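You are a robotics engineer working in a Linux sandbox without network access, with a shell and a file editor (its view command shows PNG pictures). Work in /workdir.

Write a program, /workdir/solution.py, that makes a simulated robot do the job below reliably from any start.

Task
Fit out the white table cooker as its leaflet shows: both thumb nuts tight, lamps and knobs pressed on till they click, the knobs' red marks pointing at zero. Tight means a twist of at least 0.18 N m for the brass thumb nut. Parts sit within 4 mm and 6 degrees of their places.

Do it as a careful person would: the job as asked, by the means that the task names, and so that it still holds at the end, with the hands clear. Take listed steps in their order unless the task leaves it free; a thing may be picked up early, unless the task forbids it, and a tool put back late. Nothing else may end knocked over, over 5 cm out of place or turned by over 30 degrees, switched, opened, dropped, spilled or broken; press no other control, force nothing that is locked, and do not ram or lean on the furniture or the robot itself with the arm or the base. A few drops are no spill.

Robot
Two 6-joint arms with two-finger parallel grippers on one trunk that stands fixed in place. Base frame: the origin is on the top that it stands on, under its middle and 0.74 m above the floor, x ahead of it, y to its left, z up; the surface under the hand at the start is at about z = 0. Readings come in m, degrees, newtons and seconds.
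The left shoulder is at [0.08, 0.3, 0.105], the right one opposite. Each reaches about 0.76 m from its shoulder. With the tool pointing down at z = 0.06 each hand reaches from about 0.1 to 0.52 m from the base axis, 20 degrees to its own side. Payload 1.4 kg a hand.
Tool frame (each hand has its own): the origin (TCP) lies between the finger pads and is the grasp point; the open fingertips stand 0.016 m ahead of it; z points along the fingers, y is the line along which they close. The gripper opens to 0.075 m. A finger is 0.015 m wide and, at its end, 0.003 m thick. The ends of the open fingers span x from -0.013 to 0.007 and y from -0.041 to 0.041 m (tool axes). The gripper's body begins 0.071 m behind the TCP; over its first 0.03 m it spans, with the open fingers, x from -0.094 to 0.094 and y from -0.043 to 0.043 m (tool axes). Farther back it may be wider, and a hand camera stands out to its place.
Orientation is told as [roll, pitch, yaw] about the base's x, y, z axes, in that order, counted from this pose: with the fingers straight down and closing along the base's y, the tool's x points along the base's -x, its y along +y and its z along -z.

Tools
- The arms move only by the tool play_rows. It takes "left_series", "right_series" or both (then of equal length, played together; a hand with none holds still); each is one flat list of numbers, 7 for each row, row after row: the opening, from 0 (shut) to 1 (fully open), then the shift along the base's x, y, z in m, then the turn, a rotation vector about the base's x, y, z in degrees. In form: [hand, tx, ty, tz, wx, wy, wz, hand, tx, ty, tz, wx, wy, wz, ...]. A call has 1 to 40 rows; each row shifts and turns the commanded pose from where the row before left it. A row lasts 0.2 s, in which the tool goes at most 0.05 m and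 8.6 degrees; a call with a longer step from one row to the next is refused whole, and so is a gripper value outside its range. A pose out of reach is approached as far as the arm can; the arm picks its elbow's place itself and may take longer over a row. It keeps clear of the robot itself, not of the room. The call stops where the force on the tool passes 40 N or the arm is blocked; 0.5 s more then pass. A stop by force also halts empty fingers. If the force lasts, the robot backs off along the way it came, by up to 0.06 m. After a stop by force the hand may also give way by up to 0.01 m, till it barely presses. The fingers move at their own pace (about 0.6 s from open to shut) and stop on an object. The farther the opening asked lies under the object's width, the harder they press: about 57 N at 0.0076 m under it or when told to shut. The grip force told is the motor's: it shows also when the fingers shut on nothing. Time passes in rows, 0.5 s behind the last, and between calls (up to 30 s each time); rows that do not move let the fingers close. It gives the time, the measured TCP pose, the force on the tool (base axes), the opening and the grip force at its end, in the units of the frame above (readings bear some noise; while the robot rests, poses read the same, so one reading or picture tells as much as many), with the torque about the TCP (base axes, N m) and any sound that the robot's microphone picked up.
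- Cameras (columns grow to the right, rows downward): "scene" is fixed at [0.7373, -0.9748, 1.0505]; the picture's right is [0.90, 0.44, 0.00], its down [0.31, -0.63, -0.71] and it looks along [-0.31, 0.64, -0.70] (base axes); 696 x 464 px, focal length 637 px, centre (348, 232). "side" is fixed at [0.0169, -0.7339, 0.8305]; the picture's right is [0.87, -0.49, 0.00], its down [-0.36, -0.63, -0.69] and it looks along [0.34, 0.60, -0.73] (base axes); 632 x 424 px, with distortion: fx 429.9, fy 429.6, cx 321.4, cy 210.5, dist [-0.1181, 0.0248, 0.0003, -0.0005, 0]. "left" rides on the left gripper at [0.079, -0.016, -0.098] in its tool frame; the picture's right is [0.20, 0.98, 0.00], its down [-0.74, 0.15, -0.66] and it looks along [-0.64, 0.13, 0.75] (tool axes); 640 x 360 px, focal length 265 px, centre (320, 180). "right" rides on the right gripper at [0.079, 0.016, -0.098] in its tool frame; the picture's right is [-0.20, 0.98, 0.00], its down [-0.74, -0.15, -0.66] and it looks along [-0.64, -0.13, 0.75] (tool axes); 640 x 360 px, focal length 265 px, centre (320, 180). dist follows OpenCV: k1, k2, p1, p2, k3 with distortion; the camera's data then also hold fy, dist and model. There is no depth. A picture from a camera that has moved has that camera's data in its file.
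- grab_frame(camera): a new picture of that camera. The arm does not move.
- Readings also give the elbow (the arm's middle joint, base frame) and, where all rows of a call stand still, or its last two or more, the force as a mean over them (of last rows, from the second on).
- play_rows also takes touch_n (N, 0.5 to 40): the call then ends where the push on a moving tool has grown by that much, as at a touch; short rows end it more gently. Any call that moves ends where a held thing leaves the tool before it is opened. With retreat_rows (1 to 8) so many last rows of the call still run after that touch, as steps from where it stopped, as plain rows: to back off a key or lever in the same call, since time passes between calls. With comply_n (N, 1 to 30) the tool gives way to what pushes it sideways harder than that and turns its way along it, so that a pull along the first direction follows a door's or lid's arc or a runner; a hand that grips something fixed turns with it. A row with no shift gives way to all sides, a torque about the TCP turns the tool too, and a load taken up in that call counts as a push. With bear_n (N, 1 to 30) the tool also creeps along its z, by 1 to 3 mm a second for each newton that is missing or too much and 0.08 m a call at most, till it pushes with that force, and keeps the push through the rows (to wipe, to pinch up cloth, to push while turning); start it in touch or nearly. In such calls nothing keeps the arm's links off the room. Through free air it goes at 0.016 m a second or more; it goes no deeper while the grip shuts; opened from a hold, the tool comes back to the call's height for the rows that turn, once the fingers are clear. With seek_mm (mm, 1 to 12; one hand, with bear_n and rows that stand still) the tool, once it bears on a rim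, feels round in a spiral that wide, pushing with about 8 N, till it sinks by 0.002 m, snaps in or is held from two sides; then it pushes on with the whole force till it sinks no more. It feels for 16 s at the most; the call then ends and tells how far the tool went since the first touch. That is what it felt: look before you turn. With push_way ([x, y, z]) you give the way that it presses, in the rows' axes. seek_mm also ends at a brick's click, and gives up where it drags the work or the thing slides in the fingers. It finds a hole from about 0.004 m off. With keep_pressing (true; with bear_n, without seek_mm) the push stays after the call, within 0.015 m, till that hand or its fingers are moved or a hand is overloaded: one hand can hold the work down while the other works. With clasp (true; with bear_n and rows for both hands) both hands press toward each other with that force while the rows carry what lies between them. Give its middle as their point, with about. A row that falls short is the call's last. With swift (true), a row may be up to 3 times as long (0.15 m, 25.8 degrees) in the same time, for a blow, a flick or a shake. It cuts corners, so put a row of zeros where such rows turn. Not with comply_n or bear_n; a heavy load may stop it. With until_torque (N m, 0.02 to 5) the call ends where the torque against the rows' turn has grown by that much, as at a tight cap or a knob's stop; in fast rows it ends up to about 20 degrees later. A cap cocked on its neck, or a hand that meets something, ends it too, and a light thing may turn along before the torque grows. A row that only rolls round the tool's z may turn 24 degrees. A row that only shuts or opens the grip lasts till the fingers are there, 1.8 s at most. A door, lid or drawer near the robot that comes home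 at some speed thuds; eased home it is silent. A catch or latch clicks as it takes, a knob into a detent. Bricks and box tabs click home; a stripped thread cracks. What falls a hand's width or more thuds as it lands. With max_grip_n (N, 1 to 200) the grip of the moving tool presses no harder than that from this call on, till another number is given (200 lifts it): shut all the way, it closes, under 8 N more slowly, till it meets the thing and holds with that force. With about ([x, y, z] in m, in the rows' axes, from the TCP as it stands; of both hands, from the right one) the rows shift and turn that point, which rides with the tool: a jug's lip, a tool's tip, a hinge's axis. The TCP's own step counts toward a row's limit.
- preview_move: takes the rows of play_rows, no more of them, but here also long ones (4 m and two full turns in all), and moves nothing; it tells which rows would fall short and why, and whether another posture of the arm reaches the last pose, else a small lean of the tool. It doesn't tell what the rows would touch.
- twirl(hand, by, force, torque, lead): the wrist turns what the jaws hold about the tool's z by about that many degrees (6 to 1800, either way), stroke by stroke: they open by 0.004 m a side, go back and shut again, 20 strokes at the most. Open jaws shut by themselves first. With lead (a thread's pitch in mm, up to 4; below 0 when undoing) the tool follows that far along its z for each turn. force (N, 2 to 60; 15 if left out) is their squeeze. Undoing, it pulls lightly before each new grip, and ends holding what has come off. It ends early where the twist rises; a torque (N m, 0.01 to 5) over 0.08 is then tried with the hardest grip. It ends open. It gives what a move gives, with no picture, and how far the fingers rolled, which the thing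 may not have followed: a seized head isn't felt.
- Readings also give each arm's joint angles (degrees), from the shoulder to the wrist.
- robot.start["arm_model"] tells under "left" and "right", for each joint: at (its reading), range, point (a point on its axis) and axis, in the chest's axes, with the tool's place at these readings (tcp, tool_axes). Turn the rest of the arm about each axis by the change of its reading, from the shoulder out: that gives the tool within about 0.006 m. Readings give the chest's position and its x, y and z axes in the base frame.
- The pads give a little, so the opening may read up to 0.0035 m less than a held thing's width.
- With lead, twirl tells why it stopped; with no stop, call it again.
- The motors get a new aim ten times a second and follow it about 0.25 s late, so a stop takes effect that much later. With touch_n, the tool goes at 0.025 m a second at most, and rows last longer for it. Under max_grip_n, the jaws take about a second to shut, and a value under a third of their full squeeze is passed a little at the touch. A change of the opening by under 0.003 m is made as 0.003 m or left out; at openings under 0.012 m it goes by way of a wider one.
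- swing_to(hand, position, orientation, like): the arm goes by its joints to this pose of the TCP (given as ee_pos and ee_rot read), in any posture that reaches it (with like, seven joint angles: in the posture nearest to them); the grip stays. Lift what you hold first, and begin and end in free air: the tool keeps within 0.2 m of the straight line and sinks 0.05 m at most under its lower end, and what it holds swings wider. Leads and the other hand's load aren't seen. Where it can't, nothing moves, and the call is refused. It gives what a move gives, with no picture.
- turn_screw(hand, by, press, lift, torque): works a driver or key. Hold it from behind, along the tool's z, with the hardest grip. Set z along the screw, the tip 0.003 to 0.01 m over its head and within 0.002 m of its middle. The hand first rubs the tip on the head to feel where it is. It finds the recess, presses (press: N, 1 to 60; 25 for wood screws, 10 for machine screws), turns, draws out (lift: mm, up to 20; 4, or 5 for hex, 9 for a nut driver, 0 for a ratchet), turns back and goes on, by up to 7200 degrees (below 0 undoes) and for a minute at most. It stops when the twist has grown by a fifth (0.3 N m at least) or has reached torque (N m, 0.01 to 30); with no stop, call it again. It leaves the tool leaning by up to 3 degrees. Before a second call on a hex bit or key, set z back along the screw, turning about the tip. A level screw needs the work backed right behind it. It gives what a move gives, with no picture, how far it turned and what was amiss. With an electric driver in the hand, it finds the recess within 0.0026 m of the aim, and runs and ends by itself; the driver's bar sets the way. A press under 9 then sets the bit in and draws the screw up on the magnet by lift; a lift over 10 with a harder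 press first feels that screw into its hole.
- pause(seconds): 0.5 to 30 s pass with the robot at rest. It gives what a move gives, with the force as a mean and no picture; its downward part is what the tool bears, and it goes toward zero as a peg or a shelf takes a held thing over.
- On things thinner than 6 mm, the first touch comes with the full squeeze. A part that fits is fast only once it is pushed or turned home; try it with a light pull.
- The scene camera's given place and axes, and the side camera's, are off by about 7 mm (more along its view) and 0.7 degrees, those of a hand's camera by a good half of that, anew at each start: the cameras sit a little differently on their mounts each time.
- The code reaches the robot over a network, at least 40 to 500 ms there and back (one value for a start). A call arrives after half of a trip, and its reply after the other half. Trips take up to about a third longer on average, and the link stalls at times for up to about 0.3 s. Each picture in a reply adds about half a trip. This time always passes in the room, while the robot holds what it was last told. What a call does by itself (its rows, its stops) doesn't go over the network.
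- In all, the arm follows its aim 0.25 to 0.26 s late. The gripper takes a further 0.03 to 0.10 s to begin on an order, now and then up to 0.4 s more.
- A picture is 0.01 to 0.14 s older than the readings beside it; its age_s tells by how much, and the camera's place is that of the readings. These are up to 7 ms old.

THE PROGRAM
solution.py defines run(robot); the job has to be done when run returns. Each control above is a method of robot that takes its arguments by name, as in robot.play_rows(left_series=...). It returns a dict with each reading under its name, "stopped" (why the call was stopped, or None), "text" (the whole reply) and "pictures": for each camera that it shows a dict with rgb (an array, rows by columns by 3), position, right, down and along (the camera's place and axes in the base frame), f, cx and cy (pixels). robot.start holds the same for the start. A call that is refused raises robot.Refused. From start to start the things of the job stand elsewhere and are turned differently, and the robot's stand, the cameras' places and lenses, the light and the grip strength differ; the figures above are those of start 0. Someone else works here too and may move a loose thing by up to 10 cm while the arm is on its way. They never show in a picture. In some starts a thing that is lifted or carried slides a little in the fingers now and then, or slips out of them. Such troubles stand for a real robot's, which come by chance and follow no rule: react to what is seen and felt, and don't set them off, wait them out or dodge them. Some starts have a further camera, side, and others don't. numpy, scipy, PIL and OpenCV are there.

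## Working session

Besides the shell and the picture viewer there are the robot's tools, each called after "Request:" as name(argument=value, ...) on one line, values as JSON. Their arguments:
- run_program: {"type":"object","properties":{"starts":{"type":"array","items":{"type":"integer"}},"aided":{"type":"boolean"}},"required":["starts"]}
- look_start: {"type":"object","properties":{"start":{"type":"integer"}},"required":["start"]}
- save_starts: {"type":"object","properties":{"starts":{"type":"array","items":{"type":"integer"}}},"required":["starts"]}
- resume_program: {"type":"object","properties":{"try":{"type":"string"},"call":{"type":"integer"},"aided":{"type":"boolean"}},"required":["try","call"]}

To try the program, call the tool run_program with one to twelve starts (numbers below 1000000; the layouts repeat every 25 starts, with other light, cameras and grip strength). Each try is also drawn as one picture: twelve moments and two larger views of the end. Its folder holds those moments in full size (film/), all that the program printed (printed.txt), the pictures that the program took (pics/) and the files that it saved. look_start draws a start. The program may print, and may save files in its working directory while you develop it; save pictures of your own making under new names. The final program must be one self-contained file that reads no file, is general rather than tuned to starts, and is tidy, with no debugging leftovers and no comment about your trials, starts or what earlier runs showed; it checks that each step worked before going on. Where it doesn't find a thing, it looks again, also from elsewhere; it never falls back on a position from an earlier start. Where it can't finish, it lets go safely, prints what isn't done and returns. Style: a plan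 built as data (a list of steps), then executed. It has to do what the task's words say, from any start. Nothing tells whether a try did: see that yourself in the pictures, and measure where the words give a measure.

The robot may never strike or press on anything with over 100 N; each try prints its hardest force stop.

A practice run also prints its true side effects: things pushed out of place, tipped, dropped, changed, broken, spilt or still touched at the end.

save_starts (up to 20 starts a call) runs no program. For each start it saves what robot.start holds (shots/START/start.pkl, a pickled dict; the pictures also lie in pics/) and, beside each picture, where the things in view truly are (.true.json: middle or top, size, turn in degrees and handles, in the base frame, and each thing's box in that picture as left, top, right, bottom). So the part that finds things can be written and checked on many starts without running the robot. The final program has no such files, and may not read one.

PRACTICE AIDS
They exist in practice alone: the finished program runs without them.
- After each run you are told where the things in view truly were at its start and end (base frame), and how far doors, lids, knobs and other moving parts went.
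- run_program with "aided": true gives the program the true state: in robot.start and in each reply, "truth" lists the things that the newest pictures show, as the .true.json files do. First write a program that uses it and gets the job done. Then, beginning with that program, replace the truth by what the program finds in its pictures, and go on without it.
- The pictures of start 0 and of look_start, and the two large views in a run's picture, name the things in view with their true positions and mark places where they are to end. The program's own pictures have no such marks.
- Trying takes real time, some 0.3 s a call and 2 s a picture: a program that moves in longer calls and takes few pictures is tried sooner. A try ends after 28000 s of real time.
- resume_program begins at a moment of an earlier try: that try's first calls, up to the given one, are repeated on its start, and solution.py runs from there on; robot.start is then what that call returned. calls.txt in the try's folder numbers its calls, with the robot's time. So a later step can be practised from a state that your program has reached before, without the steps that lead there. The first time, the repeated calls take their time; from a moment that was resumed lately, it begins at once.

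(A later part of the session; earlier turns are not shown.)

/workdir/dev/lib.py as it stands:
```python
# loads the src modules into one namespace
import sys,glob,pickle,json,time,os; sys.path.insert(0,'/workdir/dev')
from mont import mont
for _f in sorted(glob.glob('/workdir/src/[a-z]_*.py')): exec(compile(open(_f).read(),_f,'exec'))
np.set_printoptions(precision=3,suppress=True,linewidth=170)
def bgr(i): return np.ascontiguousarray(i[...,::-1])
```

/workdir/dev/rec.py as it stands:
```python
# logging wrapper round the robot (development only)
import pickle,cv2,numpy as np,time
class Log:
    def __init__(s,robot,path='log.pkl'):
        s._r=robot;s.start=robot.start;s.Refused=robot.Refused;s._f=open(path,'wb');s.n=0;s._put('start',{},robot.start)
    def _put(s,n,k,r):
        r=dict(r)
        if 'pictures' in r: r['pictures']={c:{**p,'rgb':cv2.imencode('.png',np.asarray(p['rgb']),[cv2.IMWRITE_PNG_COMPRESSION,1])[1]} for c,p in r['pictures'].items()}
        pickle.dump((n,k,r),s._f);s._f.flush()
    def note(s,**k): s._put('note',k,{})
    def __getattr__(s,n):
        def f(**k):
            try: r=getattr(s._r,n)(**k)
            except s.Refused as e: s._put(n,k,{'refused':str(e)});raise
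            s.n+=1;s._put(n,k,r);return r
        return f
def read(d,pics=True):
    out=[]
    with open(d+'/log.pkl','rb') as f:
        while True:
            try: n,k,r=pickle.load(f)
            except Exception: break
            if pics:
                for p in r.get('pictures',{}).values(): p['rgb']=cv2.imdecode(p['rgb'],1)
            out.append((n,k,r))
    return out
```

```bash
cd /workdir; ls; wc -l src/*.py dev/*.py; cat solution.py
```

```text
dev
pics
runs
shots
solution.py
src
start0
v
vz.py
    98 src/a_base.py
   144 src/b_arm.py
   181 src/c_shape.py
   191 src/d_models.py
   189 src/e_vision.py
   265 src/f_world.py
   234 src/g_hand.py
   112 src/h_survey.py
    60 src/j_job.py
    30 dev/ba.py
     9 dev/ba2.py
    36 dev/bun.py
    59 dev/cal.py
    28 dev/data.py
    36 dev/exp7.py
    39 dev/fing.py
    20 dev/fric.py
    65 dev/hand0.py
    17 dev/jl.py
    28 dev/kfit.py
    25 dev/kfit2.py
    49 dev/kfit3.py
    74 dev/kin0.py
     6 dev/lib.py
    10 dev/mont.py
    83 dev/pan0.py
    26 dev/rec.py
    10 dev/s1.py
     5 dev/show.py
    15 dev/st2.py
    31 dev/stats.py
    10 dev/t1.py
    38 dev/t2.py
    12 dev/t3.py
    11 dev/t4.py
    40 dev/t5.py
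    17 dev/t6.py
    10 dev/t7.py
    16 dev/t8.py
    10 dev/t9.py
    13 dev/v7.py
  2352 total
import sys; sys.path.insert(0,'/workdir/dev')
from lib import *
import lib
from rec import Log
def run(robot):
    lib.TRACE=True;robot=Log(robot);job=Job(robot);t=time.process_time()
    job.survey();print('cpu',time.process_time()-t)
    for th in job.things: print(th.kind.name,th.pose[:3,3],yaw_of(th.pose)/DEG)
    pickle.dump(([(th.kind.name,th.pose) for th in job.things],job.views,[h.log for h in job.hands]),open('survey.pkl','wb'))
```

```bash
cd /workdir; cat src/a_base.py src/b_arm.py src/c_shape.py
```

```text
import itertools
import math

import cv2
import numpy as np
from scipy import ndimage
from scipy.spatial.transform import Rotation

cv2.setNumThreads(1)

MM = 0.001
DEG = math.pi / 180
EX, EY, EZ = np.eye(3)
HANDS = ("left", "right")
FAR = 9.0
TRACE = False


# ------------------------------------------------------------------------------------------------
# Frames
# ------------------------------------------------------------------------------------------------

def rot(w):
    """Rotation matrix of a rotation vector."""
    return cv2.Rodrigues(np.asarray(w, float))[0]


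def rotvec(R):
    return Rotation.from_matrix(R[:3, :3]).as_rotvec()


def frame(R=None, p=(0, 0, 0)):
    T = np.eye(4)
    if R is not None:
        T[:3, :3] = R
    T[:3, 3] = p
    return T


def shift(x=0.0, y=0.0, z=0.0):
    return frame(None, (x, y, z))


def turn(axis, angle):
    return frame(rot(np.asarray(axis, float) * angle))


def inv(T):
    return frame(T[:3, :3].T, -T[:3, :3].T @ T[:3, 3])


def apply(T, X):
    return np.asarray(X) @ T[:3, :3].T + T[:3, 3]


def unit(v):
    v = np.asarray(v, float)
    return v / np.maximum(np.linalg.norm(v, axis=-1, keepdims=True), 1e-12)


def norm(v):
    return float(np.linalg.norm(v))


def wrap(angle, period=2 * math.pi):
    return (angle + period / 2) % period - period / 2


def moved(T, step):
    """T shifted by step[:3] and turned about its own origin by step[3:], both in outer axes."""
    return frame(rot(step[3:]) @ T[:3, :3], T[:3, 3] + step[:3])


def gap(A, B):
    """The step that takes frame B to frame A."""
    return np.r_[A[:3, 3] - B[:3, 3], rotvec(A[:3, :3] @ B[:3, :3].T)]


def yaw_of(T):
    return math.atan2(T[1, 0] - T[0, 1], T[0, 0] + T[1, 1])


def angle_between(a, b):
    return math.atan2(norm(np.cross(a, b)), float(np.dot(a, b)))


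def swing(a, b):
    """The shortest rotation that takes direction a to direction b."""
    axis = np.cross(a, b)
    if norm(axis) < 1e-9:
        axis = np.cross(a, EX if abs(a[0]) < 0.9 else EY)
    return rot(unit(axis) * angle_between(a, b))


def stiffness(shift_sd, turn_sd):
    """Information matrix of a pose that is known within these deviations."""
    sd = np.r_[np.broadcast_to(shift_sd, 3), np.broadcast_to(turn_sd, 3)]
    return np.diag(sd ** -2.0)


# ------------------------------------------------------------------------------------------------
# Arm geometry, and the errors that lie between its readings and its true pose
# ------------------------------------------------------------------------------------------------

DOWN = np.diag([-1.0, 1.0, -1.0])
JOINT_LOW = np.array([-140, -60, -60, -178, -86, -118]) * DEG
JOINT_HIGH = np.array([140, 118, 85, -2, 88, 118]) * DEG
SHOULDER_OUT, UPPER_ARM, FOREARM, FOREARM_RISE, WRIST_DROP = 0.02, 0.264, 0.245, 0.06, 0.074
WRIST_TO_TCP = np.array([0.044, 0.0, 0.1663])
LINK_MASS = (1.47, 0.98, 0.47, 0.4, 0.75)


def about_axis(k, angle):
    """Rotation matrices about coordinate axis k, for an array of angles."""
    R = np.zeros(np.shape(angle) + (3, 3))
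    i, j = (k + 1) % 3, (k + 2) % 3
    R[..., k, k] = 1
    R[..., i, i] = R[..., j, j] = np.cos(angle)
    R[..., j, i] = np.sin(angle)
    R[..., i, j] = -R[..., j, i]
    return R


class Arm:
    """Joint angles are as the motors read them; true poses are in the frame of the work."""

    BASE, OFFSET, SAG, PLAY, MOUNT = slice(0, 6), slice(6, 12), slice(12, 18), slice(18, 24), slice(24, 30)
    TYPICAL = np.r_[np.zeros(18), np.array([-0.146, 0, 0, 0, 0, 0]) * DEG, np.zeros(6)]
    SPREAD = np.r_[0.03, 0.03, 0.01, np.array([1.2, 1.2, 4]) * DEG, np.full(6, 2.2 * DEG),
                   np.array([0.001, 0.05, 0.05, 0.4, 0.5, 1.3]) * DEG, np.full(6, 0.08 * DEG),
                   np.full(3, 4 * MM), np.full(3, 0.35 * DEG)]

    def __init__(self, shoulder, mount):
        self.shoulder, self.mount_drawn = np.array(shoulder), mount
        self.side = np.sign(self.shoulder[1])
        self.error, self.doubt = self.TYPICAL.copy(), np.diag(self.SPREAD ** 2)
        self.white = np.ones(3, np.float32)

    def chain(self, q):
        """Tool frames as read, with the point and axis of each joint, for an array of postures."""
        q = np.asarray(q)
        pitch = np.cumsum(q[..., 1:4], -1)
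        heading = about_axis(2, q[..., 0])
        upper, fore, wrist = (heading @ about_axis(1, pitch[..., k]) for k in range(3))
        roll = wrist @ about_axis(0, q[..., 4])
        first = self.shoulder + 0 * heading[..., 0]
        second = first + SHOULDER_OUT * heading[..., 0]
        third = second + UPPER_ARM * upper[..., 2]
        fourth = third + FOREARM * fore[..., 0] + FOREARM_RISE * fore[..., 2]
        centre = fourth - WRIST_DROP * wrist[..., 2]
        T = np.zeros(q.shape[:-1] + (4, 4))
        T[..., :3, :3] = roll @ about_axis(2, q[..., 5]) @ DOWN
        T[..., :3, 3] = centre + T[..., :3, :3] @ WRIST_TO_TCP
        T[..., 3, 3] = 1
        across = heading[..., 1]
        return (T, np.stack([first, second, third, fourth, centre, centre], -2),
                np.stack([heading[..., 2], across, across, across, wrist[..., 0], roll[..., 2]], -2))

    def solve(self, T):
        """Joint angles for an array of tool frames as read; NaN beyond the arm's length."""
        R = T[..., :3, :3]
        centre = T[..., :3, 3] - R @ WRIST_TO_TCP - self.shoulder
        heading = np.arctan2(centre[..., 1], centre[..., 0])
        M = about_axis(2, -heading) @ R @ DOWN
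        pitch = np.arctan2(M[..., 0, 2], M[..., 2, 2])
        out = np.hypot(centre[..., 0], centre[..., 1]) - SHOULDER_OUT + WRIST_DROP * np.sin(pitch)
        up = centre[..., 2] + WRIST_DROP * np.cos(pitch)
        fore = math.hypot(FOREARM, FOREARM_RISE)
        cosine = (out ** 2 + up ** 2 - UPPER_ARM ** 2 - fore ** 2) / (2 * UPPER_ARM * fore)
        bend = np.arccos(np.where(np.abs(cosine) < 1, cosine, np.nan))
        lean = np.arctan2(out, up) - np.arctan2(fore * np.sin(bend), UPPER_ARM + fore * np.cos(bend))
        elbow = bend - math.atan2(FOREARM, FOREARM_RISE)
        return np.stack([heading, lean, elbow, pitch - lean - elbow, -np.arcsin(np.clip(M[..., 1, 2], -1, 1)),
                         np.arctan2(M[..., 1, 0], M[..., 1, 1])], -1)

    def weight_torque(self, q):
        T, points, axes = self.chain(q)
        middles = [points[..., 1:3, :].mean(-2), points[..., 2:4, :].mean(-2), points[..., 4, :], points[..., 4, :],
                   T[..., :3, 3] + T[..., :3, :3] @ np.array([-0.03, 0, -0.1])]
        torque = np.zeros(np.shape(q))
        for link, (mass, middle) in enumerate(zip(LINK_MASS, middles)):
            lever = middle[..., None, :] - points
            torque[..., :link + 2] += 9.81 * mass * (lever[..., 0] * axes[..., 1]
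                                                     - lever[..., 1] * axes[..., 0])[..., :link + 2]
        return torque

    def bend(self, q, way):
        return self.error[self.OFFSET] + self.error[self.SAG] * self.weight_torque(q) + self.error[self.PLAY] * way

    @property
    def base(self):
        return moved(frame(None, self.shoulder), self.error[self.BASE]) @ frame(None, -self.shoulder)

    @property
    def mount(self):
        return moved(self.mount_drawn, self.error[self.MOUNT])

    def tool(self, q, way=0):
        """True tool frames; way tells in which sense each joint moved last."""
        return self.base @ self.chain(q + self.bend(q, way))[0]

    def posture(self, T, way=0):
        """Joint readings at which the tool truly is at T."""
        q = self.solve(inv(self.base) @ T)
        return q - self.bend(q - self.error[self.OFFSET], way)

    def jacobian(self, q, point=None):
        """Shift of a point (the TCP by default) and turn of the tool, for each joint's turn."""
        T, points, axes = self.chain(q)
        spot = T[:3, 3] if point is None else apply(T, point)
        return np.vstack([np.cross(axes, spot - points).T, axes.T])

    def camera_slopes(self, q, way):
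        """The true camera frame and its change with each of the errors."""
        true = q + self.bend(q, way)
        base, T = self.base, self.tool(q, way)
        C = T @ self.mount
        by_base = np.eye(6)
        by_base[:3, 3:] = np.cross(np.eye(3), C[:3, 3] - apply(base, self.shoulder)).T
        by_joint = np.kron(np.eye(2), base[:3, :3]) @ self.jacobian(true, self.mount[:3, 3])
        return C, np.hstack([by_base, by_joint, by_joint * self.weight_torque(q), by_joint * way,
                             np.kron(np.eye(2), T[:3, :3])])

    def calibrate(self, sightings, mounts=()):
        """Fits the errors to lists of (q, way, camera frame, information) and of (mount frame, information)."""
        for _ in range(5):
            H = np.diag(self.SPREAD ** -2.0)
            g = H @ (self.TYPICAL - self.error)
            for q, way, seen, information in sightings:
                C, slopes = self.camera_slopes(q, way)
                H += slopes.T @ information @ slopes
                g += slopes.T @ information @ gap(seen, C)
            for seen, information in mounts:
                H[self.MOUNT, self.MOUNT] += information
                g[self.MOUNT] += information @ gap(seen, self.mount)
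            self.error = self.error + np.linalg.solve(H, g)
        self.doubt = np.linalg.inv(H)


def room_in_joints(q):
    """How far the joints are from their limits, for an array of postures."""
    return np.nan_to_num(np.minimum(q - JOINT_LOW, JOINT_HIGH - q), nan=-1).min(-1)


# ------------------------------------------------------------------------------------------------
# Paints, and shapes made of painted convex solids
# ------------------------------------------------------------------------------------------------

# Usual colour; spread of log brightness, of warmth (red to blue) and of greenness; warmth gained with brightness.
PAINTS = {
    "table": ((108, 90, 71), 0.36, 0.06, 0.020, -0.05),
    "board": ((130, 103, 74), 0.42, 0.07, 0.020, -0.05),
    "edge": ((80, 60, 40), 0.35, 0.10, 0.022, 0.0),
    "bore": ((33, 24, 17), 0.45, 0.30, 0.080, 0.2),
    "room": ((135, 135, 133), 0.35, 0.09, 0.025, 0.0),
    "finger": ((52, 52, 51), 0.35, 0.05, 0.018, 0.0),
    "rim": ((190, 190, 185), 0.22, 0.04, 0.015, -0.06),
    "wall": ((104, 102, 96), 0.28, 0.08, 0.015, -0.1),
    "floor": ((110, 118, 124), 0.20, 0.025, 0.013, -0.03),
    "black": ((28, 28, 28), 0.38, 0.09, 0.028, 0.0),
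    "steel": ((77, 84, 88), 0.25, 0.07, 0.015, 0.1),
    "shine": ((135, 137, 137), 0.33, 0.07, 0.015, 0.0),
    "mirror": ((106, 94, 80), 0.33, 0.22, 0.028, -0.2),
    "plate": ((125, 130, 133), 0.33, 0.07, 0.018, 0.0),
    "spring": ((70, 68, 68), 0.42, 0.12, 0.020, -0.1),
    "yellow": ((160, 134, 39), 0.36, 0.20, 0.085, -0.32),
    "brass": ((128, 99, 33), 0.40, 0.24, 0.075, -0.55),
    "white": ((160, 158, 152), 0.33, 0.06, 0.015, -0.15),
    "ceramic": ((135, 130, 119), 0.34, 0.06, 0.015, -0.12),
    "case": ((32, 28, 24), 0.30, 0.14, 0.030, 0.0),
    "blue": ((68, 90, 142), 0.36, 0.22, 0.035, 0.4),
    "red": ((190, 64, 56), 0.28, 0.18, 0.080, -0.4),
    "orange": ((208, 145, 48), 0.24, 0.20, 0.075, -0.5),
    "ring": ((168, 169, 174), 0.20, 0.03, 0.013, -0.05),
    "coil": ((105, 106, 110), 0.33, 0.03, 0.015, 0.0),
    "liner": ((75, 74, 75), 0.33, 0.08, 0.016, 0.0),
    "panel": ((68, 68, 71), 0.32, 0.04, 0.016, 0.0),
}
PAINT = {name: k for k, name in enumerate(PAINTS)}
COLOUR, SHADE, WARMTH, GREENNESS, WARMING = (np.array(column, float) for column in zip(*PAINTS.values()))


class Solid:
    """A convex solid between two rings of corners, with a paint for its sides and one for its top."""

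    def __init__(self, low, high, paint, top=None, smooth=False, step=1.5 * MM):
        self.low, self.high = np.array(low, float), np.array(high, float)
        self.paint, self.top, self.smooth, self.step = paint, top or paint, smooth, step

    def at(self, T):
        return Solid(apply(T, self.low), apply(T, self.high), self.paint, self.top, self.smooth, self.step)


def box(x, y, z, paint, **options):
    """A box from its ranges in millimetres."""
    ring = [(x[0], y[0]), (x[1], y[0]), (x[1], y[1]), (x[0], y[1])]
    low, high = (np.array([(a, b, c) for a, b in ring]) * MM for c in z)
    return Solid(low, high, paint, **options)


def drum(radius, z, paint, centre=(0, 0), taper=0.0, sides=16, **options):
    """An upright cylinder, cone or (with few sides) prism; millimetres."""
    a = np.arange(sides) * 2 * math.pi / sides
    smooth = sides > 8
    grow = 2 / (1 + math.cos(math.pi / sides)) if smooth else 1
    low, high = (np.c_[centre[0] + r * grow * np.cos(a), centre[1] + r * grow * np.sin(a), np.full(sides, c)] * MM
                 for r, c in zip((radius, radius - taper), z))
    return Solid(low, high, paint, smooth=smooth, **options)


def hoop(inner, outer, z, paint, sides=32, **options):
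    """A ring wall made of wedges; millimetres."""
    a = math.pi / sides
    grow = 2 / (1 + math.cos(a))
    ring = [(r * math.cos(a), r * math.sin(s * a)) for r, s in ((inner, -1), (outer, -1), (outer, 1), (inner, 1))]
    wedge = Solid(*(np.array([(x * grow, y * grow, c) for x, y in ring]) * MM for c in z), paint, **options)
    return [wedge.at(turn(EZ, 2 * a * k)) for k in range(sides)]


class Shape:
    """Solids with what is needed to cast rays at them and to draw their edges."""

    def __init__(self, solids):
        self.solids = list(solids)
        width = max(len(s.low) for s in self.solids) + 2
        count = len(self.solids)
        self.normal, self.offset = np.zeros((count, width, 3)), np.ones((count, width))
        self.paint = np.zeros((count, width), int)
        self.centre, self.radius = np.zeros((count, 3)), np.zeros(count)
        edges = []
        for i, s in enumerate(self.solids):
            n = len(s.low)
            corners = np.vstack([s.low, s.high])
            centre = self.centre[i] = corners.mean(0)
            self.radius[i] = np.linalg.norm(corners - centre, axis=1).max()
            low2, high2 = np.roll(s.low, -1, 0), np.roll(s.high, -1, 0)
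            normals = unit(np.vstack([np.cross(high2 - s.low, s.high - low2),
                                      np.cross(s.low, low2).sum(0), np.cross(s.high, high2).sum(0)]))
            spots = np.vstack([(s.low + low2 + s.high + high2) / 4, s.low.mean(0), s.high.mean(0)])
            normals *= np.sign(np.sum(normals * (spots - centre), 1))[:, None]
            self.normal[i, :n + 2], self.offset[i, :n + 2] = normals, np.sum(normals * spots, 1)
            self.paint[i, :n + 1], self.paint[i, n + 1] = PAINT[s.paint], PAINT[s.top]
            side = np.arange(n)
            begin, end = np.vstack([s.low, s.high, s.low]), np.vstack([low2, high2, s.high])
            one, two = np.r_[side, side, side], np.r_[side * 0 + n, side * 0 + n + 1, np.roll(side, 1)]
            length = np.linalg.norm(end - begin, axis=1)
            pieces = np.maximum(np.round(length / s.step), length > 0.6 * MM).astype(int)
            pieces[:n] *= length[-1] > 0.3 * MM
            k = np.repeat(np.arange(3 * n), pieces)
            along = (np.arange(len(k)) - np.repeat(np.cumsum(pieces) - pieces, pieces) + 0.5) / pieces[k]
            edges.append(np.c_[begin[k] + along[:, None] * (end - begin)[k], unit(end - begin)[k],
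                               normals[one[k]], normals[two[k]], s.smooth & (k >= 2 * n)])
        edges = np.vstack(edges)
        self.points, self.tangents = edges[:, 0:3], edges[:, 3:6]
        self.face_a, self.face_b, self.smooth = edges[:, 6:9], edges[:, 9:12], edges[:, 12] > 0
        self.corners = np.vstack([np.vstack([s.low, s.high]) for s in self.solids])
        self.middle = (self.corners.min(0) + self.corners.max(0)) / 2
        self.reach = np.linalg.norm(self.corners - self.middle, axis=1).max()

    def skin(self, count=100):
        """Samples of the outer surface, enough of each paint: points, normals, paints and areas."""
        rng = np.random.default_rng(0)
        quads, normals, paints = [], [], []
        for s, normal, paint in zip(self.solids, self.normal, self.paint):
            n = len(s.low)
            for a, b, faces in ((s.low, s.high, np.arange(n)), (s.low, s.low * 0 + s.low.mean(0), [n] * n),
                                (s.high, s.high * 0 + s.high.mean(0), [n + 1] * n)):
                quads.append(np.stack([a, np.roll(a, -1, 0), np.roll(b, -1, 0), b], 1))
                normals.append(normal[faces])
                paints.append(paint[faces])
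        quads, normals, paints = np.vstack(quads), np.vstack(normals), np.concatenate(paints)
        corners = np.vstack([quads[:, :3], quads[:, [0, 2, 3]]])
        areas = np.linalg.norm(np.cross(corners[:, 1] - corners[:, 0], corners[:, 2] - corners[:, 0]), axis=1) / 2
        k = np.searchsorted(np.cumsum(areas), (np.arange(40 * count) + 0.5) * areas.sum() / (40 * count))
        points = np.einsum("nk,nkc->nc", rng.dirichlet(np.ones(3), len(k)), corners[k])
        normals, paints = normals[k % len(quads)], paints[k % len(quads)]
        outside = np.ones(len(k), bool)
        for normal, offset in zip(self.normal, self.offset):
            outside &= ((points + 0.05 * MM * normals) @ normal.T > offset).any(1)
        chosen, shares = [], []
        for paint in np.unique(paints[outside]):
            own = np.flatnonzero(outside & (paints == paint))
            number = min(len(own), max(14, count * len(own) // outside.sum()))
            chosen += list(own[((np.arange(number) + 0.5) * len(own) / number).astype(int)])
            shares += [len(own) / number * areas.sum() / len(k)] * number
        return points[chosen], normals[chosen], paints[chosen], np.array(shares)

    def cast(self, eye, rays):
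        """Distance, paint and normal of what each unit ray hits first; FAR and -1 for a miss."""
        to = self.centre - eye
        reach = rays @ to.T
        ray, solid = np.nonzero((reach * reach > np.sum(to * to, 1) - self.radius ** 2) & (reach > -self.radius))
        rate = np.einsum("pkc,pc->pk", self.normal[solid], rays[ray])
        room = (self.offset - self.normal @ eye)[solid]
        t = room / np.where(np.abs(rate) < 1e-12, 1e-12, rate)
        enter = np.where(rate <= -1e-12, t, -np.inf)
        face = enter.argmax(1)
        near = enter[np.arange(len(face)), face]
        hit = np.flatnonzero((near < np.where(rate > -1e-12, t, np.inf).min(1, initial=np.inf)) & (near > 0))
        hit = hit[np.argsort(-near[hit])]
        depth, paint, normal = np.full(len(rays), FAR), np.full(len(rays), -1), np.zeros((len(rays), 3))
        depth[ray[hit]] = near[hit]
        paint[ray[hit]] = self.paint[solid[hit], face[hit]]
        normal[ray[hit]] = self.normal[solid[hit], face[hit]]
        return depth, paint, normal

    def outline(self, eye, keep=True):
        """Edge samples that show from the eye: indices, outward directions, paints inside and outside."""
        sight = self.points - eye
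        a, b = np.sum(sight * self.face_a, 1) < 0, np.sum(sight * self.face_b, 1) < 0
        k = np.flatnonzero(((a != b) | (a & b & ~self.smooth)) & keep)
        distance = np.linalg.norm(sight[k], axis=1)
        rays = sight[k] / distance[:, None]
        cross = np.cross(rays, self.tangents[k])
        steep = np.linalg.norm(cross, axis=1) > 0.25
        cross = unit(cross)
        cross *= np.where(np.sum(cross * (self.face_a[k] + self.face_b[k]), 1) < 0, -1, 1)[:, None]
        both = self.cast(eye, unit(np.vstack([rays - 0.0015 * cross, rays + 0.0015 * cross])))
        (d1, d2), (p1, p2), (n1, n2) = (np.split(column, 2) for column in both)
        own = np.abs(np.minimum(d1, d2) - distance) < 2 * MM
        real = (p1 != p2) | (np.sum(n1 * n2, 1) < 0.8) | (np.abs(d1 - d2) > 3 * MM)
        good = own & real & steep & (p1 >= 0)
        return k[good], cross[good], p1[good], p2[good]
```

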